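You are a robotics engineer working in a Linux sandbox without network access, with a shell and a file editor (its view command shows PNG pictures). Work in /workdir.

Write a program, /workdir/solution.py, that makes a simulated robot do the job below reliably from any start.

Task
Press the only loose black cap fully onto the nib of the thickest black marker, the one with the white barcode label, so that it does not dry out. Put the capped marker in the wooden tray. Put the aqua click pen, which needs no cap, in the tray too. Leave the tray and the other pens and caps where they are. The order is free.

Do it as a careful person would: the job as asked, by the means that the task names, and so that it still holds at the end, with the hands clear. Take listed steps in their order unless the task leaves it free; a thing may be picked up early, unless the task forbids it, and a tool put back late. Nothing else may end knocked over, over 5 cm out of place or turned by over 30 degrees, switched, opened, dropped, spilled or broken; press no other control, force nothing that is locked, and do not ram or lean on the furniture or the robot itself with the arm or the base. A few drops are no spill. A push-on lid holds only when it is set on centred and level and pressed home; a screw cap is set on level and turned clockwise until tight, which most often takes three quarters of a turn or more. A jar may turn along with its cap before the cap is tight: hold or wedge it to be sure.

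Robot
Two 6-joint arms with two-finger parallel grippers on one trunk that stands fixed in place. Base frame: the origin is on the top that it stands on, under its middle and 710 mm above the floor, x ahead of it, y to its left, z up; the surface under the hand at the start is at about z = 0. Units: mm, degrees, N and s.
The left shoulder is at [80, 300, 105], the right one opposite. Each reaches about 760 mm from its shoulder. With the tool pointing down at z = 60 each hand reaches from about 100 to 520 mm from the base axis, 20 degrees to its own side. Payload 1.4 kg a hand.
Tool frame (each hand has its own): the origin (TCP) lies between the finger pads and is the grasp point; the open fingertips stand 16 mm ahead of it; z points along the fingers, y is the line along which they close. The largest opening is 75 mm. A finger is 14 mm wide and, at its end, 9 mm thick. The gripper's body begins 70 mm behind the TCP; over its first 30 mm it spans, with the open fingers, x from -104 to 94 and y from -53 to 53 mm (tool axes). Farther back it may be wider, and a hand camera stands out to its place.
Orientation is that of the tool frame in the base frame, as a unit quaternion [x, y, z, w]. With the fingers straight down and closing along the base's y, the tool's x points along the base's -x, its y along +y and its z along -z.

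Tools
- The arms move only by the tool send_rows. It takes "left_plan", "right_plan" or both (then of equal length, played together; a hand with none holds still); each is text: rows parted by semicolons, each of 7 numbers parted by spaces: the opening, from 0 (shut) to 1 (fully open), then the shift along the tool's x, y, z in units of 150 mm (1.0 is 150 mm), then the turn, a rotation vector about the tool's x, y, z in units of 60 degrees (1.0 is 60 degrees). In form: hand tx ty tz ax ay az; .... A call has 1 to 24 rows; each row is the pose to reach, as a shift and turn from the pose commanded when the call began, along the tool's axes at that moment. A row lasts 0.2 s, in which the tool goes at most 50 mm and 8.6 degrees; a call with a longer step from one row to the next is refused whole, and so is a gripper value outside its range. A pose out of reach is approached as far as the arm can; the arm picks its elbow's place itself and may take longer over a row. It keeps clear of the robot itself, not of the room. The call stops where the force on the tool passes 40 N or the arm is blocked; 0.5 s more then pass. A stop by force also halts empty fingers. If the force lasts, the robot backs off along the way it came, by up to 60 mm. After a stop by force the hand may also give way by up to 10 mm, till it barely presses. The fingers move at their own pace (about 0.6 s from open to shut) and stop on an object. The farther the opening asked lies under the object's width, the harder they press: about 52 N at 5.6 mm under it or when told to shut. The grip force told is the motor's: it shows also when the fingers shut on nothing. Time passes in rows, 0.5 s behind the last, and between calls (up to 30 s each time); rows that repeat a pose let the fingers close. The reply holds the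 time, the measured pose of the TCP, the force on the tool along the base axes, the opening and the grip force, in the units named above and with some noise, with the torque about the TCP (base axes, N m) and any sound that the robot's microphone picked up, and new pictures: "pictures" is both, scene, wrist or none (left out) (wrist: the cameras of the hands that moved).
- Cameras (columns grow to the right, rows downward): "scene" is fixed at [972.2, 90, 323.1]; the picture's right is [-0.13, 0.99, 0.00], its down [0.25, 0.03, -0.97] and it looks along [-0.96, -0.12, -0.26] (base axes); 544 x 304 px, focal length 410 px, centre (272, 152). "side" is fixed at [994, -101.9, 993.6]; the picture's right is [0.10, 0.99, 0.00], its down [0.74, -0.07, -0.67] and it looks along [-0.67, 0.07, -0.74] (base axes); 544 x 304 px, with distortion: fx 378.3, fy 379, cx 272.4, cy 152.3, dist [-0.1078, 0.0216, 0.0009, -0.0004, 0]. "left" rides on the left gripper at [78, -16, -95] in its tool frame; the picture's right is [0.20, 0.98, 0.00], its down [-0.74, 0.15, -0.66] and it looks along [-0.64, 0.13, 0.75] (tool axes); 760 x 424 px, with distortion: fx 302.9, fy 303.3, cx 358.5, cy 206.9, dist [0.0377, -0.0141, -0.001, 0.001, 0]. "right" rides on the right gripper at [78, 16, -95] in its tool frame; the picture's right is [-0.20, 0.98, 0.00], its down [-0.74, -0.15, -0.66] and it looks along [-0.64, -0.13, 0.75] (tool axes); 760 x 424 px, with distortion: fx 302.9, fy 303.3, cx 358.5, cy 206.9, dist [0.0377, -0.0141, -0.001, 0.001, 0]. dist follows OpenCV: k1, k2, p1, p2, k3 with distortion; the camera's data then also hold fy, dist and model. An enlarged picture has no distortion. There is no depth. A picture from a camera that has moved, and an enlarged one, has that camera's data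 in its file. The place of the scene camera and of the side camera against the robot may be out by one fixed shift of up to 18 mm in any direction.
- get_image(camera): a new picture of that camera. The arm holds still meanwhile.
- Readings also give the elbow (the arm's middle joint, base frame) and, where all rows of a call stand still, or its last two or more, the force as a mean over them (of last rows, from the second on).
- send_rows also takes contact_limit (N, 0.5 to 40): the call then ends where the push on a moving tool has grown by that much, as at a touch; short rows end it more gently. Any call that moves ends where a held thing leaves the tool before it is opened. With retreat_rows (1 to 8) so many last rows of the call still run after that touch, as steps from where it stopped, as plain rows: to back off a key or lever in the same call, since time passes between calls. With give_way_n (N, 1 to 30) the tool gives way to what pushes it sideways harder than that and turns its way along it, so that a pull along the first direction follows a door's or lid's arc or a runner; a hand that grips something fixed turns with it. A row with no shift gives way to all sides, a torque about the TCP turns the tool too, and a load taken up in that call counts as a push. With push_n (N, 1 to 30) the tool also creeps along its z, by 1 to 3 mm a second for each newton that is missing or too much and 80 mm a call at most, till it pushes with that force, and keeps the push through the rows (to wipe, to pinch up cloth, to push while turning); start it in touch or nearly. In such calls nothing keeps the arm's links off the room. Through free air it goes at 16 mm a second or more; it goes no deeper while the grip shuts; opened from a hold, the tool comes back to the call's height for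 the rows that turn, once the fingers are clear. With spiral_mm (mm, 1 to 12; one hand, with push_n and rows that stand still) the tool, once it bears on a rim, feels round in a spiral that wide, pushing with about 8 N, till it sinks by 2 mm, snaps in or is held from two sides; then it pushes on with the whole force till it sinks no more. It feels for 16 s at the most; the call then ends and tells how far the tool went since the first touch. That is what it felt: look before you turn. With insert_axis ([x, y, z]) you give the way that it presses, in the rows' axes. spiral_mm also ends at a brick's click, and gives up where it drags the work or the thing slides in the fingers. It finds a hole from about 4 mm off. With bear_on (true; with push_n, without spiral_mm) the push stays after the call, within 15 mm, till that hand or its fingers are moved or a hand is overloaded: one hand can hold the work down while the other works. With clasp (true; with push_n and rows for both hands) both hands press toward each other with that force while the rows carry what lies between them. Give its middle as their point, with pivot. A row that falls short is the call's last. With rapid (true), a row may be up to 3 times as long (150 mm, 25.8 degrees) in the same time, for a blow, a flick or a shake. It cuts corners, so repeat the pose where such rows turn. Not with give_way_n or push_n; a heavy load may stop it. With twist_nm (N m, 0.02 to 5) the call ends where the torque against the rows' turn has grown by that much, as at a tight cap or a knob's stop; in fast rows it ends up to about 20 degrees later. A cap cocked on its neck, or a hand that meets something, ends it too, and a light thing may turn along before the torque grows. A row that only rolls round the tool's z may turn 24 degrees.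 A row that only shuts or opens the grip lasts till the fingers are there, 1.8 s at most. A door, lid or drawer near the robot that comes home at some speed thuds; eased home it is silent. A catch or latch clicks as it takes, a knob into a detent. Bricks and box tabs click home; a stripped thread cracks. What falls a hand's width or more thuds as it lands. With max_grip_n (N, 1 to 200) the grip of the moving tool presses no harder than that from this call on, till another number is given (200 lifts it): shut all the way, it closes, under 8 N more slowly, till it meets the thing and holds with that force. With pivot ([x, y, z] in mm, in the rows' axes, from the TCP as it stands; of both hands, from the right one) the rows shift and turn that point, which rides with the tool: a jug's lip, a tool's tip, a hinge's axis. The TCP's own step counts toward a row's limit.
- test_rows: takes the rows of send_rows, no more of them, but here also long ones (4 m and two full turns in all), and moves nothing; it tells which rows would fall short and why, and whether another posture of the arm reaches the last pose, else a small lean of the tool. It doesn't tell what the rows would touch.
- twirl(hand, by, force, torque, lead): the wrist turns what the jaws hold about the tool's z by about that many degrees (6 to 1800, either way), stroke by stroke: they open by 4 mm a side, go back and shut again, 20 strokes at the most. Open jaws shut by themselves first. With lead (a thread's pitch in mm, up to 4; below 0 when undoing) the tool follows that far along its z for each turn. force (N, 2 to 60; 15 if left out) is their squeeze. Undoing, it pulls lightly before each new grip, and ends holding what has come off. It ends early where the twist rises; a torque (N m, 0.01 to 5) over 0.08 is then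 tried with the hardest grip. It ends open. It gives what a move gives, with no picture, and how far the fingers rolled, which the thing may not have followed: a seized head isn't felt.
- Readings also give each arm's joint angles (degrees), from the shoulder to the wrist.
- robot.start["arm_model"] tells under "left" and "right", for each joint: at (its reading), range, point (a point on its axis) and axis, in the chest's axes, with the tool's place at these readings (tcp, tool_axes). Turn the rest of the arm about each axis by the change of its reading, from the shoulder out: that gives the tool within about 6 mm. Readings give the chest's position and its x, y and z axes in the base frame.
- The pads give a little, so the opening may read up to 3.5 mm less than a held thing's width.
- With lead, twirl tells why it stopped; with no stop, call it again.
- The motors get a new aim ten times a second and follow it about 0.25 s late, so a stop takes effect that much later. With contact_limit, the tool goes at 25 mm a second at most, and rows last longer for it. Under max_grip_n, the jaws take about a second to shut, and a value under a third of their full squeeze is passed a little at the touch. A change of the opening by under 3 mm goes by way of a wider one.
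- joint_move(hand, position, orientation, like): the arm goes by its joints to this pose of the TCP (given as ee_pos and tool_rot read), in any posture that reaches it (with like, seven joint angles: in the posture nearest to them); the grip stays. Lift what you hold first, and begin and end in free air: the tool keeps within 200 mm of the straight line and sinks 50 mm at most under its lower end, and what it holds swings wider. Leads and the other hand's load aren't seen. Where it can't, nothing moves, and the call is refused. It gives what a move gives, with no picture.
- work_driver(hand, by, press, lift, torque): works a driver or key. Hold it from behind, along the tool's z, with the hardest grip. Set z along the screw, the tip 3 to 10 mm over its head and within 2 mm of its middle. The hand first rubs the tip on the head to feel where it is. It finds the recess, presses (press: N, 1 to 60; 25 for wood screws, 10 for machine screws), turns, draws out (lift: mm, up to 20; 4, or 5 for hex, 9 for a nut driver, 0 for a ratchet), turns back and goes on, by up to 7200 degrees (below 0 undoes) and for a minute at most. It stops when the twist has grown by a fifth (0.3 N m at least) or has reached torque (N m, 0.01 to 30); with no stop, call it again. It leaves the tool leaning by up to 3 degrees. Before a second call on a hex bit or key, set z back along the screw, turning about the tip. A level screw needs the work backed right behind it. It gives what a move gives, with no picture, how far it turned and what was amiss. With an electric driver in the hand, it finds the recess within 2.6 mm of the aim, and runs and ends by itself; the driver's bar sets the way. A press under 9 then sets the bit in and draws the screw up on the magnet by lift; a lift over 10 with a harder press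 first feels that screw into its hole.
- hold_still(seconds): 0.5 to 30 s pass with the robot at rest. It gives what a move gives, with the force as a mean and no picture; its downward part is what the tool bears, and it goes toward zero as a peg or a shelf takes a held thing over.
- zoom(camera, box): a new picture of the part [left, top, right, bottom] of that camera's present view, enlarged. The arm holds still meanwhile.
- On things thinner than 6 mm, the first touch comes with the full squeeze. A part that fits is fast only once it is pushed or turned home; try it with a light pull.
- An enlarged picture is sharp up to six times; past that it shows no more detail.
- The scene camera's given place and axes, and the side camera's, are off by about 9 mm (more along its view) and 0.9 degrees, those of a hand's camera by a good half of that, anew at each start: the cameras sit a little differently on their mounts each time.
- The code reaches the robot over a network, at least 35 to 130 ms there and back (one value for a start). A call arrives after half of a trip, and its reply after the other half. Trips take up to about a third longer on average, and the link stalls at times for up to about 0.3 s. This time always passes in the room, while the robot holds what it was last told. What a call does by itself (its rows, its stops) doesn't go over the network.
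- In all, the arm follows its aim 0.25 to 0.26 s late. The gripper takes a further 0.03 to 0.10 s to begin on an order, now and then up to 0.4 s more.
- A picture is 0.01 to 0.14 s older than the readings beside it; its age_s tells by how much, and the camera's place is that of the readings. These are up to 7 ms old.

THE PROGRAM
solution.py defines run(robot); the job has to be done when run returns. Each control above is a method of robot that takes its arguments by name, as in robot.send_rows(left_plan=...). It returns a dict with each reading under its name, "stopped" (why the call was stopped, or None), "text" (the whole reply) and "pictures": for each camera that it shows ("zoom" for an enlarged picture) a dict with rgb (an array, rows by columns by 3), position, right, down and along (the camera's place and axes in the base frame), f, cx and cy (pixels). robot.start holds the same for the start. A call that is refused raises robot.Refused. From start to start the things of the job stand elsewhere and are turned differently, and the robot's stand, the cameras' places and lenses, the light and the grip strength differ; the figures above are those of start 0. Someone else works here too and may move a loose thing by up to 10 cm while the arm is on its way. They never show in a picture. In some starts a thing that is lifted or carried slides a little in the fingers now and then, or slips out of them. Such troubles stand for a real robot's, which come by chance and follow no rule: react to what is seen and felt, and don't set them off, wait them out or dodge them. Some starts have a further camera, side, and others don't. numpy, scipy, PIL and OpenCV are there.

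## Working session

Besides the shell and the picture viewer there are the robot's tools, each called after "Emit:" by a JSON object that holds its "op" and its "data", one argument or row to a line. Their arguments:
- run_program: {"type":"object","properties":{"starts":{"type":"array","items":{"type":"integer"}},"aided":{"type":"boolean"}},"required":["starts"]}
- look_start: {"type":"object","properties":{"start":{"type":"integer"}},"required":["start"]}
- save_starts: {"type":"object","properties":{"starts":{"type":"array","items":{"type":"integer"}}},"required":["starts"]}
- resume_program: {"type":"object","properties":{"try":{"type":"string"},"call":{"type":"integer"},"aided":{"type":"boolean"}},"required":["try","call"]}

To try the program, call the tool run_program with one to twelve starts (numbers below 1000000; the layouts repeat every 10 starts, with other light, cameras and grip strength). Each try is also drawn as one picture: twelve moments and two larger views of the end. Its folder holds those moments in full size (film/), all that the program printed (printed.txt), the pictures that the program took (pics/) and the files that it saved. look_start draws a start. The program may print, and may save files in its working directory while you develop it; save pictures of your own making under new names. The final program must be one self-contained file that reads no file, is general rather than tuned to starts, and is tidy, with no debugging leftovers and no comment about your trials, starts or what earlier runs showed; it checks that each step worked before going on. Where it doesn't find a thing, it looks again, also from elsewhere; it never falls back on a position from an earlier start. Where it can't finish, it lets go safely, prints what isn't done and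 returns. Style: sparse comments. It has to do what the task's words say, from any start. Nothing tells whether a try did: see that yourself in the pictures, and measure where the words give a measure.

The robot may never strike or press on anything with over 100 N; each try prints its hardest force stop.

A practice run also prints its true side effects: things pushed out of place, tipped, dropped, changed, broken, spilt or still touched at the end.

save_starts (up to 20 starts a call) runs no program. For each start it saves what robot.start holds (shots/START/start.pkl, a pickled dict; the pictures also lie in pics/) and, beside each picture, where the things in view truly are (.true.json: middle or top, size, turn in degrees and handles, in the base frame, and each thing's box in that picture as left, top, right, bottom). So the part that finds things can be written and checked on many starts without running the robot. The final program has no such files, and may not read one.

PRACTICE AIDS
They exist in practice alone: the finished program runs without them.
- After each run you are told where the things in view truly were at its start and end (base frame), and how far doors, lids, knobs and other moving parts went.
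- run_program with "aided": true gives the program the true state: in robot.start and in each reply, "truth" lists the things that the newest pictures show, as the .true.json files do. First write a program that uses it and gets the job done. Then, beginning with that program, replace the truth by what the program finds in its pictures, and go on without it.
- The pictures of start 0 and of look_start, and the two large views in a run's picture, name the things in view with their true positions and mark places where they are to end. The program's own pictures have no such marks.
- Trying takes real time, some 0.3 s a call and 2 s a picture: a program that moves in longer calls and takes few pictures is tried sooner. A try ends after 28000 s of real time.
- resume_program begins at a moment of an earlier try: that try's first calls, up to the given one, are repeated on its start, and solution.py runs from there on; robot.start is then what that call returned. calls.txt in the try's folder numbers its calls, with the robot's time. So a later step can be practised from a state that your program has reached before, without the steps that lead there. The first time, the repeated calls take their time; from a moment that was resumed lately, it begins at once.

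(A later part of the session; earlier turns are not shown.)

Emit:
{"op": "run_program", "data": {
  "starts": [52,54,55,56,57,58,59,60,61,83,71,93]
}}

```text
start 52: the program ran to its end; ended at 322 s after 198 calls; force stops 0; side effects: none; picture: runs/034_start52/film.png
truly, at the start (base frame, mm): thick black marker middle [180.0, 169.0, 8.0], turned -180.0 degrees; wooden pen tray middle [260.0, -250.0, 12.0], turned -73.0 degrees; aqua click pen middle [460.0, 64.0, 5.0], turned -160.0 degrees; black brush pen middle [373.0, 284.0, 5.0], turned -98.0 degrees; black double marker middle [367.0, 272.0, 5.0], turned -99.0 degrees; pen holder middle [477.0, 376.0, 51.0], turned -83.0 degrees; peach gel pen middle [346.0, 265.0, 5.0], turned -99.0 degrees; black sign pen middle [357.0, 239.0, 5.0], turned -99.0 degrees; grey twin-tip pen middle [337.0, 256.0, 4.0], turned -100.0 degrees; olive gel pen middle [333.0, 329.0, 4.0], turned -94.0 degrees; long double marker cap middle [302.0, 283.0, 6.0], turned 81.0 degrees; grey rollerball pen middle [334.0, 365.0, 5.0], turned -92.0 degrees; phone stand middle [452.0, -423.0, 37.0], turned -114.0 degrees; frosted gel pen middle [300.0, 181.0, 4.0], turned -97.0 degrees; charcoal pencil guard middle [369.0, 143.0, 4.0], turned -88.0 degrees; long red twin marker cap middle [362.0, 134.0, 5.0], turned -88.0 degrees
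truly, at the end (base frame, mm): thick black marker middle [251.0, -247.0, 14.0], turned 17.0 degrees; wooden pen tray middle [255.0, -252.0, 12.0], turned -73.0 degrees; aqua click pen middle [272.0, -249.0, 10.0], turned -162.0 degrees; thick marker cap middle [266.0, -294.0, 13.0], turned 17.0 degrees; long double marker cap middle [302.0, 283.0, 6.0], turned 81.0 degrees; grey twin-tip pen middle [337.0, 256.0, 4.0], turned -100.0 degrees; peach gel pen middle [346.0, 265.0, 5.0], turned -99.0 degrees; black sign pen middle [357.0, 239.0, 5.0], turned -99.0 degrees; black double marker middle [367.0, 272.0, 5.0], turned -99.0 degrees; pen button middle [255.0, -196.0, 9.0], slid to -0.0 (shut 0.0, open 5.0); olive gel pen middle [333.0, 329.0, 4.0], turned -94.0 degrees; black brush pen middle [373.0, 284.0, 5.0], turned -98.0 degrees; frosted gel pen middle [300.0, 181.0, 4.0], turned -97.0 degrees; grey rollerball pen middle [334.0, 365.0, 5.0], turned -92.0 degrees; white gel pen middle [286.0, 156.0, 4.0], turned -90.0 degrees; black charcoal pencil middle [308.0, 141.0, 4.0], turned -88.0 degrees
truly, parts that move: broad pen nib turns from 0 (shut) to 2 (open) degrees: 0 at the start, 0 to 0 on the way, 0 at the end; pen button slides from 0 (shut) to 5 (open) mm: -0 at the start, -0 to -0 on the way, -0 at the end; pen tip slides from 0 (shut) to 4 (open) mm: 0 at the start, 0 to 0 on the way, 0 at the end
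Done: the capped marker and the aqua pen lie in the tray.

start 54: the program ran to its end; ended at 299 s after 178 calls; force stops 0; side effects: none; picture: runs/034_start54/film.png
truly, at the start (base frame, mm): thick black marker middle [180.0, 119.0, 8.0], turned -180.0 degrees; wooden pen tray middle [256.0, -290.0, 12.0], turned 112.0 degrees; aqua click pen middle [460.0, 14.0, 5.0], turned -160.0 degrees; pen holder middle [477.0, 326.0, 51.0], turned -83.0 degrees; black brush pen middle [373.0, 234.0, 5.0], turned -98.0 degrees; grey rollerball pen middle [334.0, 315.0, 5.0], turned -92.0 degrees; olive gel pen middle [333.0, 279.0, 4.0], turned -94.0 degrees; black double marker middle [367.0, 222.0, 5.0], turned -99.0 degrees; peach gel pen middle [346.0, 215.0, 5.0], turned -99.0 degrees; grey twin-tip pen middle [337.0, 206.0, 4.0], turned -100.0 degrees; long double marker cap middle [302.0, 233.0, 6.0], turned 81.0 degrees; black sign pen middle [357.0, 189.0, 5.0], turned -99.0 degrees; phone stand middle [452.0, -473.0, 37.0], turned -114.0 degrees; frosted gel pen middle [300.0, 131.0, 4.0], turned -97.0 degrees; white gel pen cap middle [340.0, 106.0, 4.0], turned -90.0 degrees; charcoal pencil guard middle [369.0, 93.0, 4.0], turned -88.0 degrees
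truly, at the end (base frame, mm): thick black marker middle [234.0, -297.0, 14.0], turned -158.0 degrees; wooden pen tray middle [250.0, -292.0, 12.0], turned 112.0 degrees; aqua click pen middle [266.0, -285.0, 10.0], turned 22.0 degrees; long double marker cap middle [302.0, 233.0, 6.0], turned 81.0 degrees; olive gel pen middle [333.0, 279.0, 4.0], turned -94.0 degrees; pen button middle [287.0, -337.0, 9.0], slid to -0.0 (shut 0.0, open 5.0); grey rollerball pen middle [334.0, 315.0, 5.0], turned -92.0 degrees; thick marker cap middle [252.0, -342.0, 14.0], turned -158.0 degrees; peach gel pen middle [346.0, 215.0, 5.0], turned -99.0 degrees; grey twin-tip pen middle [337.0, 206.0, 4.0], turned -100.0 degrees; black double marker middle [367.0, 222.0, 5.0], turned -99.0 degrees; black brush pen middle [373.0, 234.0, 5.0], turned -98.0 degrees; black sign pen middle [357.0, 189.0, 5.0], turned -99.0 degrees; frosted gel pen middle [300.0, 131.0, 4.0], turned -97.0 degrees; white gel pen middle [286.0, 106.0, 4.0], turned -90.0 degrees; pen holder middle [477.0, 326.0, 51.0], turned -83.0 degrees
truly, parts that move: broad pen nib turns from 0 (shut) to 2 (open) degrees: 0 at the start, 0 to 0 on the way, 0 at the end; pen button slides from 0 (shut) to 5 (open) mm: -0 at the start, -0 to -0 on the way, -0 at the end
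Done: the capped marker and the aqua pen lie in the tray.

start 55: the program ran to its end; ended at 350 s after 222 calls; force stops 0; side effects: none; picture: runs/034_start55/film.png
truly, at the start (base frame, mm): thick black marker middle [180.0, 169.0, 8.0], turned -180.0 degrees; wooden pen tray middle [368.0, -218.0, 12.0], turned 110.0 degrees; aqua click pen middle [460.0, 64.0, 5.0], turned -160.0 degrees; black brush pen middle [373.0, 284.0, 5.0], turned -98.0 degrees; black double marker middle [367.0, 272.0, 5.0], turned -99.0 degrees; pen holder middle [477.0, 376.0, 51.0], turned -83.0 degrees; peach gel pen middle [346.0, 265.0, 5.0], turned -99.0 degrees; black sign pen middle [357.0, 239.0, 5.0], turned -99.0 degrees; grey twin-tip pen middle [337.0, 256.0, 4.0], turned -100.0 degrees; olive gel pen middle [333.0, 329.0, 4.0], turned -94.0 degrees; long double marker cap middle [302.0, 283.0, 6.0], turned 81.0 degrees; grey rollerball pen middle [334.0, 365.0, 5.0], turned -92.0 degrees; phone stand middle [452.0, -423.0, 37.0], turned -114.0 degrees; white gel pen cap middle [340.0, 156.0, 4.0], turned -90.0 degrees; frosted gel pen middle [300.0, 181.0, 4.0], turned -97.0 degrees; charcoal pencil guard middle [369.0, 143.0, 4.0], turned -88.0 degrees
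truly, at the end (base frame, mm): thick black marker middle [351.0, -222.0, 13.0], turned 146.0 degrees; wooden pen tray middle [368.0, -218.0, 12.0], turned 110.0 degrees; aqua click pen middle [385.0, -212.0, 10.0], turned -160.0 degrees; long double marker cap middle [302.0, 283.0, 6.0], turned 81.0 degrees; grey twin-tip pen middle [337.0, 256.0, 4.0], turned -100.0 degrees; peach gel pen middle [346.0, 265.0, 5.0], turned -99.0 degrees; thick marker cap middle [367.0, -268.0, 14.0], turned 20.0 degrees; black sign pen middle [357.0, 239.0, 5.0], turned -99.0 degrees; black double marker middle [367.0, 272.0, 5.0], turned -99.0 degrees; olive gel pen middle [333.0, 329.0, 4.0], turned -94.0 degrees; black brush pen middle [373.0, 284.0, 5.0], turned -98.0 degrees; frosted gel pen middle [300.0, 181.0, 4.0], turned -97.0 degrees; white gel pen middle [286.0, 156.0, 4.0], turned -90.0 degrees; white gel pen cap middle [340.0, 156.0, 4.0], turned -90.0 degrees; black charcoal pencil middle [308.0, 141.0, 4.0], turned -88.0 degrees; pen button middle [366.0, -160.0, 9.0], slid to -0.0 (shut 0.0, open 5.0)
truly, parts that move: broad pen nib turns from 0 (shut) to 2 (open) degrees: 0 at the start, 0 to 0 on the way, 0 at the end; pen button slides from 0 (shut) to 5 (open) mm: -0 at the start, -0 to -0 on the way, -0 at the end; pen tip slides from 0 (shut) to 4 (open) mm: 0 at the start, 0 to 0 on the way, 0 at the end
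Done: the capped marker and the aqua pen lie in the tray.

start 56: the program ran to its end; ended at 298 s after 188 calls; force stops 0; side effects: none; picture: runs/034_start56/film.png
truly, at the start (base frame, mm): thick black marker middle [180.0, 169.0, 8.0], turned -180.0 degrees; wooden pen tray middle [391.0, -208.0, 12.0], turned 14.0 degrees; aqua click pen middle [460.0, 64.0, 5.0], turned -160.0 degrees; black brush pen middle [373.0, 284.0, 5.0], turned -98.0 degrees; black double marker middle [367.0, 272.0, 5.0], turned -99.0 degrees; pen holder middle [477.0, 376.0, 51.0], turned -83.0 degrees; peach gel pen middle [346.0, 265.0, 5.0], turned -99.0 degrees; black sign pen middle [357.0, 239.0, 5.0], turned -99.0 degrees; grey twin-tip pen middle [337.0, 256.0, 4.0], turned -100.0 degrees; olive gel pen middle [333.0, 329.0, 4.0], turned -94.0 degrees; long double marker cap middle [302.0, 283.0, 6.0], turned 81.0 degrees; grey rollerball pen middle [334.0, 365.0, 5.0], turned -92.0 degrees; phone stand middle [452.0, -423.0, 37.0], turned -114.0 degrees; frosted gel pen middle [300.0, 181.0, 4.0], turned -97.0 degrees; long red twin marker cap middle [362.0, 134.0, 5.0], turned -88.0 degrees; long grey twin marker cap middle [363.0, 127.0, 12.0], turned -88.0 degrees
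truly, at the end (base frame, mm): thick black marker middle [388.0, -194.0, 13.0], turned 103.0 degrees; wooden pen tray middle [392.0, -212.0, 12.0], turned 13.0 degrees; aqua click pen middle [393.0, -230.0, 10.0], turned 103.0 degrees; long double marker cap middle [302.0, 283.0, 6.0], turned 81.0 degrees; grey twin-tip pen middle [337.0, 256.0, 4.0], turned -100.0 degrees; peach gel pen middle [346.0, 265.0, 5.0], turned -99.0 degrees; thick marker cap middle [340.0, -205.0, 14.0], turned 103.0 degrees; black sign pen middle [357.0, 239.0, 5.0], turned -99.0 degrees; black double marker middle [367.0, 272.0, 5.0], turned -99.0 degrees; olive gel pen middle [333.0, 329.0, 4.0], turned -94.0 degrees; black brush pen middle [373.0, 284.0, 5.0], turned -98.0 degrees; frosted gel pen middle [300.0, 181.0, 4.0], turned -97.0 degrees; grey rollerball pen middle [334.0, 365.0, 5.0], turned -92.0 degrees; white gel pen middle [286.0, 156.0, 4.0], turned -90.0 degrees; black charcoal pencil middle [308.0, 141.0, 4.0], turned -88.0 degrees; grey twin marker middle [324.0, 126.0, 11.0], turned -88.0 degrees
truly, parts that move: broad pen nib turns from 0 (shut) to 2 (open) degrees: 0 at the start, 0 to 0 on the way, 0 at the end; pen button slides from 0 (shut) to 5 (open) mm: -0 at the start, -0 to -0 on the way, -0 at the end; pen tip slides from 0 (shut) to 4 (open) mm: 0 at the start, 0 to 0 on the way, 0 at the end
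Done: the capped marker and the aqua pen lie in the tray.

start 57: the program ran to its end; ended at 313 s after 191 calls; force stops 0; side effects: none; picture: runs/034_start57/film.png
truly, at the start (base frame, mm): thick black marker middle [180.0, 169.0, 8.0], turned -180.0 degrees; wooden pen tray middle [293.0, -252.0, 12.0], turned -123.0 degrees; aqua click pen middle [460.0, 64.0, 5.0], turned -160.0 degrees; black brush pen middle [373.0, 284.0, 5.0], turned -98.0 degrees; black double marker middle [367.0, 272.0, 5.0], turned -99.0 degrees; pen holder middle [477.0, 376.0, 51.0], turned -83.0 degrees; peach gel pen middle [346.0, 265.0, 5.0], turned -99.0 degrees; black sign pen middle [357.0, 239.0, 5.0], turned -99.0 degrees; grey twin-tip pen middle [337.0, 256.0, 4.0], turned -100.0 degrees; olive gel pen middle [333.0, 329.0, 4.0], turned -94.0 degrees; long double marker cap middle [302.0, 283.0, 6.0], turned 81.0 degrees; grey rollerball pen middle [334.0, 365.0, 5.0], turned -92.0 degrees; phone stand middle [452.0, -423.0, 37.0], turned -114.0 degrees; white gel pen cap middle [340.0, 156.0, 4.0], turned -90.0 degrees; frosted gel pen middle [300.0, 181.0, 4.0], turned -97.0 degrees; charcoal pencil guard middle [369.0, 143.0, 4.0], turned -88.0 degrees
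truly, at the end (base frame, mm): thick black marker middle [274.0, -247.0, 13.0], turned 147.0 degrees; wooden pen tray middle [293.0, -252.0, 12.0], turned -123.0 degrees; aqua click pen middle [306.0, -264.0, 10.0], turned 147.0 degrees; thick marker cap middle [247.0, -288.0, 14.0], turned -33.0 degrees; long double marker cap middle [302.0, 283.0, 6.0], turned 81.0 degrees; grey twin-tip pen middle [337.0, 256.0, 4.0], turned -100.0 degrees; peach gel pen middle [346.0, 265.0, 5.0], turned -99.0 degrees; black sign pen middle [357.0, 239.0, 5.0], turned -99.0 degrees; pen button middle [336.0, -217.0, 9.0], slid to -0.0 (shut 0.0, open 5.0); black double marker middle [367.0, 272.0, 5.0], turned -99.0 degrees; olive gel pen middle [333.0, 329.0, 4.0], turned -94.0 degrees; black brush pen middle [373.0, 284.0, 5.0], turned -98.0 degrees; frosted gel pen middle [300.0, 181.0, 4.0], turned -97.0 degrees; grey rollerball pen middle [334.0, 365.0, 5.0], turned -92.0 degrees; white gel pen middle [286.0, 156.0, 4.0], turned -90.0 degrees; white gel pen cap middle [340.0, 156.0, 4.0], turned -90.0 degrees
truly, parts that move: broad pen nib turns from 0 (shut) to 2 (open) degrees: 0 at the start, 0 to 0 on the way, 0 at the end; pen button slides from 0 (shut) to 5 (open) mm: -0 at the start, -0 to -0 on the way, -0 at the end; pen tip slides from 0 (shut) to 4 (open) mm: 0 at the start, 0 to 0 on the way, 0 at the end
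Done: the capped marker and the aqua pen lie in the tray.

start 58: the program ran to its end; ended at 447 s after 287 calls; force stops 0; side effects: none; picture: runs/034_start58/film.png
truly, at the start (base frame, mm): thick black marker middle [180.0, 169.0, 8.0], turned -180.0 degrees; wooden pen tray middle [425.0, -163.0, 12.0], turned -156.0 degrees; aqua click pen middle [460.0, 64.0, 5.0], turned -160.0 degrees; black brush pen middle [373.0, 284.0, 5.0], turned -98.0 degrees; black double marker middle [367.0, 272.0, 5.0], turned -99.0 degrees; peach gel pen middle [346.0, 265.0, 5.0], turned -99.0 degrees; pen holder middle [477.0, 376.0, 51.0], turned -83.0 degrees; black sign pen middle [357.0, 239.0, 5.0], turned -99.0 degrees; grey twin-tip pen middle [337.0, 256.0, 4.0], turned -100.0 degrees; olive gel pen middle [333.0, 329.0, 4.0], turned -94.0 degrees; long double marker cap middle [302.0, 283.0, 6.0], turned 81.0 degrees; grey rollerball pen middle [334.0, 365.0, 5.0], turned -92.0 degrees; phone stand middle [452.0, -423.0, 37.0], turned -114.0 degrees; charcoal pencil guard middle [369.0, 143.0, 4.0], turned -88.0 degrees; frosted gel pen middle [300.0, 181.0, 4.0], turned -97.0 degrees; long red twin marker cap middle [362.0, 134.0, 5.0], turned -88.0 degrees
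truly, at the end (base frame, mm): thick black marker middle [415.0, -149.0, 13.0], turned 65.0 degrees; wooden pen tray middle [425.0, -163.0, 12.0], turned -157.0 degrees; aqua click pen middle [427.0, -181.0, 10.0], turned 114.0 degrees; long double marker cap middle [302.0, 283.0, 6.0], turned 81.0 degrees; grey twin-tip pen middle [337.0, 256.0, 4.0], turned -100.0 degrees; peach gel pen middle [346.0, 265.0, 5.0], turned -99.0 degrees; black sign pen middle [357.0, 239.0, 5.0], turned -99.0 degrees; black double marker middle [367.0, 272.0, 5.0], turned -99.0 degrees; olive gel pen middle [333.0, 329.0, 4.0], turned -94.0 degrees; black brush pen middle [373.0, 284.0, 5.0], turned -98.0 degrees; frosted gel pen middle [300.0, 181.0, 4.0], turned -97.0 degrees; grey rollerball pen middle [334.0, 365.0, 5.0], turned -92.0 degrees; white gel pen middle [286.0, 156.0, 4.0], turned -90.0 degrees; thick marker cap middle [370.0, -169.0, 14.0], turned -67.0 degrees; black charcoal pencil middle [308.0, 141.0, 4.0], turned -88.0 degrees; red twin marker middle [323.0, 132.0, 5.0], turned -88.0 degrees
truly, parts that move: broad pen nib turns from 0 (shut) to 2 (open) degrees: 0 at the start, 0 to 0 on the way, 0 at the end; pen button slides from 0 (shut) to 5 (open) mm: -0 at the start, -0 to -0 on the way, -0 at the end; pen tip slides from 0 (shut) to 4 (open) mm: 0 at the start, 0 to 0 on the way, 0 at the end
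Setback: the nib missed the cap
Done: the capped marker and the aqua pen lie in the tray.

start 59: the program ran to its end; ended at 311 s after 192 calls; force stops 0; side effects: none; picture: runs/034_start59/film.png
truly, at the start (base frame, mm): thick black marker middle [180.0, 169.0, 8.0], turned -180.0 degrees; wooden pen tray middle [428.0, -146.0, 12.0], turned -10.0 degrees; aqua click pen middle [460.0, 64.0, 5.0], turned -160.0 degrees; black brush pen middle [373.0, 284.0, 5.0], turned -98.0 degrees; black double marker middle [367.0, 272.0, 5.0], turned -99.0 degrees; pen holder middle [477.0, 376.0, 51.0], turned -83.0 degrees; peach gel pen middle [346.0, 265.0, 5.0], turned -99.0 degrees; black sign pen middle [357.0, 239.0, 5.0], turned -99.0 degrees; grey twin-tip pen middle [337.0, 256.0, 4.0], turned -100.0 degrees; olive gel pen middle [333.0, 329.0, 4.0], turned -94.0 degrees; long double marker cap middle [302.0, 283.0, 6.0], turned 81.0 degrees; grey rollerball pen middle [334.0, 365.0, 5.0], turned -92.0 degrees; phone stand middle [452.0, -423.0, 37.0], turned -114.0 degrees; white gel pen cap middle [340.0, 156.0, 4.0], turned -90.0 degrees; frosted gel pen middle [300.0, 181.0, 4.0], turned -97.0 degrees; charcoal pencil guard middle [369.0, 143.0, 4.0], turned -88.0 degrees
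truly, at the end (base frame, mm): thick black marker middle [429.0, -165.0, 14.0], turned 79.0 degrees; wooden pen tray middle [428.0, -146.0, 12.0], turned -10.0 degrees; aqua click pen middle [422.0, -128.0, 11.0], turned 79.0 degrees; long double marker cap middle [302.0, 283.0, 6.0], turned 81.0 degrees; grey twin-tip pen middle [337.0, 256.0, 4.0], turned -100.0 degrees; peach gel pen middle [346.0, 265.0, 5.0], turned -99.0 degrees; black sign pen middle [357.0, 239.0, 5.0], turned -99.0 degrees; black double marker middle [367.0, 272.0, 5.0], turned -99.0 degrees; olive gel pen middle [333.0, 329.0, 4.0], turned -94.0 degrees; black brush pen middle [373.0, 284.0, 5.0], turned -98.0 degrees; frosted gel pen middle [300.0, 181.0, 4.0], turned -97.0 degrees; grey rollerball pen middle [334.0, 365.0, 5.0], turned -92.0 degrees; white gel pen middle [286.0, 156.0, 4.0], turned -90.0 degrees; white gel pen cap middle [340.0, 156.0, 4.0], turned -90.0 degrees; black charcoal pencil middle [308.0, 141.0, 4.0], turned -88.0 degrees; thick marker cap middle [381.0, -156.0, 14.0], turned -101.0 degrees
truly, parts that move: broad pen nib turns from 0 (shut) to 2 (open) degrees: 0 at the start, 0 to 0 on the way, 0 at the end; pen button slides from 0 (shut) to 5 (open) mm: -0 at the start, -0 to -0 on the way, -0 at the end; pen tip slides from 0 (shut) to 4 (open) mm: 0 at the start, 0 to 0 on the way, 0 at the end
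Done: the capped marker and the aqua pen lie in the tray.

start 60: the program ran to its end; ended at 334 s after 195 calls; force stops 0; side effects: none; picture: runs/034_start60/film.png
truly, at the start (base frame, mm): thick black marker middle [180.0, 169.0, 8.0], turned -180.0 degrees; wooden pen tray middle [220.0, -214.0, 12.0], turned 99.0 degrees; aqua click pen middle [460.0, 64.0, 5.0], turned -160.0 degrees; black brush pen middle [373.0, 284.0, 5.0], turned -98.0 degrees; black double marker middle [367.0, 272.0, 5.0], turned -99.0 degrees; pen holder middle [477.0, 376.0, 51.0], turned -83.0 degrees; peach gel pen middle [346.0, 265.0, 5.0], turned -99.0 degrees; black sign pen middle [357.0, 239.0, 5.0], turned -99.0 degrees; grey twin-tip pen middle [337.0, 256.0, 4.0], turned -100.0 degrees; olive gel pen middle [333.0, 329.0, 4.0], turned -94.0 degrees; long double marker cap middle [302.0, 283.0, 6.0], turned 81.0 degrees; grey rollerball pen middle [334.0, 365.0, 5.0], turned -92.0 degrees; phone stand middle [452.0, -423.0, 37.0], turned -114.0 degrees; charcoal pencil guard middle [369.0, 143.0, 4.0], turned -88.0 degrees; frosted gel pen middle [300.0, 181.0, 4.0], turned -97.0 degrees; long red twin marker cap middle [362.0, 134.0, 5.0], turned -88.0 degrees
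truly, at the end (base frame, mm): thick black marker middle [208.0, -214.0, 13.0], turned -171.0 degrees; wooden pen tray middle [226.0, -212.0, 12.0], turned 99.0 degrees; aqua click pen middle [244.0, -196.0, 10.0], turned 9.0 degrees; long double marker cap middle [302.0, 283.0, 6.0], turned 81.0 degrees; pen button middle [253.0, -251.0, 9.0], slid to -0.0 (shut 0.0, open 5.0); grey twin-tip pen middle [337.0, 256.0, 4.0], turned -100.0 degrees; peach gel pen middle [346.0, 265.0, 5.0], turned -99.0 degrees; thick marker cap middle [216.0, -263.0, 14.0], turned 9.0 degrees; black sign pen middle [357.0, 239.0, 5.0], turned -99.0 degrees; black double marker middle [367.0, 272.0, 5.0], turned -99.0 degrees; olive gel pen middle [333.0, 329.0, 4.0], turned -94.0 degrees; black brush pen middle [373.0, 284.0, 5.0], turned -98.0 degrees; frosted gel pen middle [300.0, 181.0, 4.0], turned -97.0 degrees; grey rollerball pen middle [334.0, 365.0, 5.0], turned -92.0 degrees; white gel pen middle [286.0, 156.0, 4.0], turned -90.0 degrees; white gel pen cap middle [340.0, 156.0, 4.0], turned -90.0 degrees
truly, parts that move: broad pen nib turns from 0 (shut) to 2 (open) degrees: 0 at the start, 0 to 0 on the way, 0 at the end; pen button slides from 0 (shut) to 5 (open) mm: -0 at the start, -0 to -0 on the way, -0 at the end; pen tip slides from 0 (shut) to 4 (open) mm: 0 at the start, 0 to 0 on the way, 0 at the end
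Done: the capped marker and the aqua pen lie in the tray.

start 61: the program ran to its end; ended at 373 s after 222 calls; force stops 0; side effects: none; picture: runs/034_start61/film.png
truly, at the start (base frame, mm): thick black marker middle [180.0, 219.0, 8.0], turned -180.0 degrees; wooden pen tray middle [239.0, -195.0, 12.0], turned 136.0 degrees; aqua click pen middle [460.0, 114.0, 5.0], turned -160.0 degrees; black double marker middle [367.0, 322.0, 5.0], turned -99.0 degrees; black brush pen middle [373.0, 334.0, 5.0], turned -98.0 degrees; black sign pen middle [357.0, 289.0, 5.0], turned -99.0 degrees; peach gel pen middle [346.0, 315.0, 5.0], turned -99.0 degrees; phone stand middle [452.0, -373.0, 37.0], turned -114.0 degrees; grey twin-tip pen middle [337.0, 306.0, 4.0], turned -100.0 degrees; long double marker cap middle [302.0, 333.0, 6.0], turned 81.0 degrees; white gel pen cap middle [340.0, 206.0, 4.0], turned -90.0 degrees; charcoal pencil guard middle [369.0, 193.0, 4.0], turned -88.0 degrees; olive gel pen middle [333.0, 379.0, 4.0], turned -94.0 degrees; long grey twin marker cap middle [363.0, 177.0, 12.0], turned -88.0 degrees; long red twin marker cap middle [362.0, 184.0, 5.0], turned -88.0 degrees; pen holder middle [477.0, 426.0, 51.0], turned -83.0 degrees
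truly, at the end (base frame, mm): thick black marker middle [231.0, -202.0, 13.0], turned -134.0 degrees; wooden pen tray middle [244.0, -189.0, 12.0], turned 136.0 degrees; aqua click pen middle [247.0, -167.0, 10.0], turned 46.0 degrees; thick marker cap middle [265.0, -237.0, 14.0], turned -134.0 degrees; frosted gel pen middle [300.0, 231.0, 4.0], turned -97.0 degrees; grey twin-tip pen middle [337.0, 306.0, 4.0], turned -100.0 degrees; pen button middle [288.0, -206.0, 9.0], slid to -0.0 (shut 0.0, open 5.0); black sign pen middle [357.0, 289.0, 5.0], turned -99.0 degrees; long double marker cap middle [302.0, 333.0, 6.0], turned 81.0 degrees; white gel pen middle [286.0, 206.0, 4.0], turned -90.0 degrees; peach gel pen middle [346.0, 315.0, 5.0], turned -99.0 degrees; black charcoal pencil middle [308.0, 191.0, 4.0], turned -88.0 degrees; white gel pen cap middle [340.0, 206.0, 4.0], turned -90.0 degrees; grey twin marker middle [324.0, 176.0, 11.0], turned -88.0 degrees; black double marker middle [367.0, 322.0, 5.0], turned -99.0 degrees; short grey twin marker cap middle [260.0, 174.0, 11.0], turned 92.0 degrees
truly, parts that move: broad pen nib turns from 0 (shut) to 2 (open) degrees: 0 at the start, 0 to 0 on the way, 0 at the end; pen tip slides from 0 (shut) to 4 (open) mm: 0 at the start, 0 to 0 on the way, 0 at the end; pen button slides from 0 (shut) to 5 (open) mm: -0 at the start, -0 to -0 on the way, -0 at the end
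Setback: the nib missed the cap
Done: the capped marker and the aqua pen lie in the tray.

start 83: the program crashed; ended at 163 s after 85 calls; force stops 0; side effects: big marker is still touched; picture: runs/034_start83/film.png
truly, at the start (base frame, mm): thick black marker middle [130.0, 169.0, 8.0], turned -180.0 degrees; wooden pen tray middle [387.0, -165.0, 12.0], turned -32.0 degrees; aqua click pen middle [410.0, 64.0, 5.0], turned -160.0 degrees; pen holder middle [427.0, 376.0, 51.0], turned -83.0 degrees; black brush pen middle [323.0, 284.0, 5.0], turned -98.0 degrees; black double marker middle [317.0, 272.0, 5.0], turned -99.0 degrees; phone stand middle [402.0, -423.0, 37.0], turned -114.0 degrees; peach gel pen middle [296.0, 265.0, 5.0], turned -99.0 degrees; black sign pen middle [307.0, 239.0, 5.0], turned -99.0 degrees; grey twin-tip pen middle [287.0, 256.0, 4.0], turned -100.0 degrees; olive gel pen middle [283.0, 329.0, 4.0], turned -94.0 degrees; grey rollerball pen middle [284.0, 365.0, 5.0], turned -92.0 degrees; long double marker cap middle [252.0, 283.0, 6.0], turned 81.0 degrees; pen button middle [391.0, 117.0, 4.0], slid to -0.0 (shut 0.0, open 5.0); long red twin marker cap middle [312.0, 134.0, 5.0], turned -88.0 degrees; long grey twin marker cap middle [313.0, 127.0, 12.0], turned -88.0 degrees
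truly, at the end (base frame, mm): thick black marker middle [152.0, -9.0, 56.0], turned -110.0 degrees; wooden pen tray middle [387.0, -165.0, 12.0], turned -32.0 degrees; aqua click pen middle [410.0, 64.0, 5.0], turned -160.0 degrees; thick marker cap middle [153.0, -31.0, 8.0], turned -121.0 degrees; short black twin marker cap middle [208.0, 82.0, 4.0], turned 90.0 degrees; rollerball cap middle [254.0, 8.0, 5.0], turned 12.0 degrees; short fine liner cap middle [206.0, 101.0, 4.0], turned 90.0 degrees; clipped twin-tip pen cap middle [263.0, 22.0, 5.0], turned -158.0 degrees; black gel pen middle [248.0, 92.0, 4.0], turned -90.0 degrees; short grey twin marker cap middle [210.0, 124.0, 11.0], turned 92.0 degrees; blue gel pen middle [240.0, 114.0, 9.0], turned -89.0 degrees; black twin marker middle [272.0, 82.0, 4.0], turned -90.0 degrees; frosted gel pen cap middle [319.0, -13.0, 4.0], turned -102.0 degrees; short red twin marker cap middle [208.0, 130.0, 4.0], turned 92.0 degrees; black fine liner middle [271.0, 101.0, 4.0], turned -90.0 degrees; dark sketching pencil middle [269.0, 109.0, 4.0], turned -90.0 degrees
truly, parts that move: pen button slides from 0 (shut) to 5 (open) mm: -0 at the start, -0 to -0 on the way, -0 at the end; broad pen nib turns from 0 (shut) to 2 (open) degrees: 0 at the start, 0 to 0 on the way, 0 at the end
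Traceback (most recent call last):
  File "solution.py", line 1356, in put_cap_on
    rig.glide('left', p + 40 * np.cross(line.direction, rig.pose('right')[1][:, 1]), R, step=12)
    ~~~~~~~~~^^^^^^^^^^^^^^^^^^^^^^^^^^^^^^^^^^^^^^^^^^^^^^^^^^^^^^^^^^^^^^^^^^^^^^^^^^^^^^^^^^^
  File "solution.py", line 1551, in g
    try: r=f(*a,**k)
           ~^^^^^^^^
  File "solution.py", line 243, in glide
    return self.play({hand: path}, **options)
           ~~~~~~~~~^^^^^^^^^^^^^^^^^^^^^^^^^
  File "solution.py", line 230, in play
    self.note(self.robot.send_rows(**plans, **options))
    ~~~~~~~~~^^^^^^^^^^^^^^^^^^^^^^^^^^^^^^^^^^^^^^^^^^
  File "solution.py", line 1574, in note
    _note(self,reply)
    ~~~~~^^^^^^^^^^^^
  File "solution.py", line 208, in note
    raise Setback(f'the {thing.name} slipped from the {hand} hand')
<run_path>.Setback: the cap slipped from the right hand

During handling of the above exception, another exception occurred:

Traceback (most recent call last):
  File "solution.py", line 1598, in run
    try: _run(robot)
         ~~~~^^^^^^^
  File "solution.py", line 1519, in run
    job.work(attempt)
    ~~~~~~~~^^^^^^^^^
  File "solution.py", line 1475, in work
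    self.put_cap_on(attempt)
    ~~~~~~~~~~~~~~~^^^^^^^^^
  File "solution.py", line 1551, in g
    try: r=f(*a,**k)
           ~^^^^^^^^
  File "solution.py", line 1361, in put_cap_on
    coupling.draw_back(20)
    ~~~~~~~~~~~~~~~~~~^^^^
  File "solution.py", line 975, in draw_back
    way = self.depth() + clear
          ~~~~~~~~~~^^
  File "solution.py", line 917, in depth
    return (self.cap().origin - marker.origin) @ marker.direction
            ~~~~~~~~^^
  File "solution.py", line 910, in cap
    return self.rig.held_axis('right')
           ~~~~~~~~~~~~~~~~~~^^^^^^^^^
  File "solution.py", line 211, in held_axis
    return self.held[hand][1].to_base(*self.pose(hand))
           ~~~~~~~~~~~~~~~^^^
TypeError: 'NoneType' object is not subscriptable

start 71: the program ran to its end; ended at 315 s after 191 calls; force stops 0; side effects: none; picture: runs/034_start71/film.png
truly, at the start (base frame, mm): thick black marker middle [180.0, 219.0, 8.0], turned -180.0 degrees; wooden pen tray middle [239.0, -195.0, 12.0], turned 136.0 degrees; aqua click pen middle [460.0, 114.0, 5.0], turned -160.0 degrees; black double marker middle [367.0, 322.0, 5.0], turned -99.0 degrees; black brush pen middle [373.0, 334.0, 5.0], turned -98.0 degrees; black sign pen middle [357.0, 289.0, 5.0], turned -99.0 degrees; peach gel pen middle [346.0, 315.0, 5.0], turned -99.0 degrees; phone stand middle [452.0, -373.0, 37.0], turned -114.0 degrees; grey twin-tip pen middle [337.0, 306.0, 4.0], turned -100.0 degrees; long double marker cap middle [302.0, 333.0, 6.0], turned 81.0 degrees; white gel pen cap middle [340.0, 206.0, 4.0], turned -90.0 degrees; charcoal pencil guard middle [369.0, 193.0, 4.0], turned -88.0 degrees; olive gel pen middle [333.0, 379.0, 4.0],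 turned -94.0 degrees; long grey twin marker cap middle [363.0, 177.0, 12.0], turned -88.0 degrees; long red twin marker cap middle [362.0, 184.0, 5.0], turned -88.0 degrees; pen holder middle [477.0, 426.0, 51.0], turned -83.0 degrees
truly, at the end (base frame, mm): thick black marker middle [230.0, -203.0, 13.0], turned 47.0 degrees; wooden pen tray middle [243.0, -190.0, 12.0], turned 136.0 degrees; aqua click pen middle [245.0, -172.0, 9.0], turned -133.0 degrees; thick marker cap middle [266.0, -237.0, 13.0], turned 47.0 degrees; frosted gel pen middle [300.0, 231.0, 4.0], turned -97.0 degrees; pen button middle [286.0, -209.0, 9.0], slid to -0.0 (shut 0.0, open 5.0); grey twin-tip pen middle [337.0, 306.0, 4.0], turned -100.0 degrees; black sign pen middle [357.0, 289.0, 5.0], turned -99.0 degrees; long double marker cap middle [302.0, 333.0, 6.0], turned 81.0 degrees; white gel pen middle [286.0, 206.0, 4.0], turned -90.0 degrees; peach gel pen middle [346.0, 315.0, 5.0], turned -99.0 degrees; black charcoal pencil middle [308.0, 191.0, 4.0], turned -88.0 degrees; white gel pen cap middle [340.0, 206.0, 4.0], turned -90.0 degrees; grey twin marker middle [324.0, 176.0, 11.0], turned -88.0 degrees; black double marker middle [367.0, 322.0, 5.0], turned -99.0 degrees; red twin marker middle [323.0, 182.0, 5.0], turned -88.0 degrees
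truly, parts that move: broad pen nib turns from 0 (shut) to 2 (open) degrees: 0 at the start, 0 to 0 on the way, 0 at the end; pen button slides from 0 (shut) to 5 (open) mm: -0 at the start, -0 to -0 on the way, -0 at the end; pen tip slides from 0 (shut) to 4 (open) mm: 0 at the start, 0 to 0 on the way, 0 at the end
Done: the capped marker and the aqua pen lie in the tray.

start 93: the program ran to its end; ended at 340 s after 193 calls; force stops 0; side effects: none; picture: runs/034_start93/film.png
truly, at the start (base frame, mm): thick black marker middle [130.0, 169.0, 8.0], turned -180.0 degrees; wooden pen tray middle [387.0, -165.0, 12.0], turned -32.0 degrees; aqua click pen middle [410.0, 64.0, 5.0], turned -160.0 degrees; pen holder middle [427.0, 376.0, 51.0], turned -83.0 degrees; black brush pen middle [323.0, 284.0, 5.0], turned -98.0 degrees; black double marker middle [317.0, 272.0, 5.0], turned -99.0 degrees; phone stand middle [402.0, -423.0, 37.0], turned -114.0 degrees; peach gel pen middle [296.0, 265.0, 5.0], turned -99.0 degrees; black sign pen middle [307.0, 239.0, 5.0], turned -99.0 degrees; grey twin-tip pen middle [287.0, 256.0, 4.0], turned -100.0 degrees; olive gel pen middle [283.0, 329.0, 4.0], turned -94.0 degrees; grey rollerball pen middle [284.0, 365.0, 5.0], turned -92.0 degrees; long double marker cap middle [252.0, 283.0, 6.0], turned 81.0 degrees; pen button middle [391.0, 117.0, 4.0], slid to -0.0 (shut 0.0, open 5.0); long red twin marker cap middle [312.0, 134.0, 5.0], turned -88.0 degrees; long grey twin marker cap middle [313.0, 127.0, 12.0], turned -88.0 degrees
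truly, at the end (base frame, mm): thick black marker middle [384.0, -183.0, 13.0], turned 26.0 degrees; wooden pen tray middle [387.0, -165.0, 12.0], turned -32.0 degrees; aqua click pen middle [393.0, -147.0, 11.0], turned -122.0 degrees; peach gel pen middle [296.0, 265.0, 5.0], turned -99.0 degrees; black double marker middle [317.0, 272.0, 5.0], turned -99.0 degrees; grey twin-tip pen middle [287.0, 256.0, 4.0], turned -100.0 degrees; black brush pen middle [323.0, 284.0, 5.0], turned -98.0 degrees; black sign pen middle [307.0, 239.0, 5.0], turned -99.0 degrees; long double marker cap middle [252.0, 283.0, 6.0], turned 81.0 degrees; olive gel pen middle [283.0, 329.0, 4.0], turned -94.0 degrees; grey rollerball pen middle [284.0, 365.0, 5.0], turned -92.0 degrees; frosted gel pen middle [250.0, 181.0, 4.0], turned -97.0 degrees; thick marker cap middle [343.0, -158.0, 14.0], turned -122.0 degrees; white gel pen cap middle [290.0, 156.0, 4.0], turned -90.0 degrees; charcoal pencil guard middle [319.0, 143.0, 4.0], turned -88.0 degrees; white gel pen middle [236.0, 156.0, 4.0], turned -90.0 degrees
truly, parts that move: pen button slides from 0 (shut) to 5 (open) mm: -0 at the start, -0 to -0 on the way, -0 at the end; broad pen nib turns from 0 (shut) to 2 (open) degrees: 0 at the start, 0 to 0 on the way, 0 at the end
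Done: the capped marker and the aqua pen lie in the tray.
```

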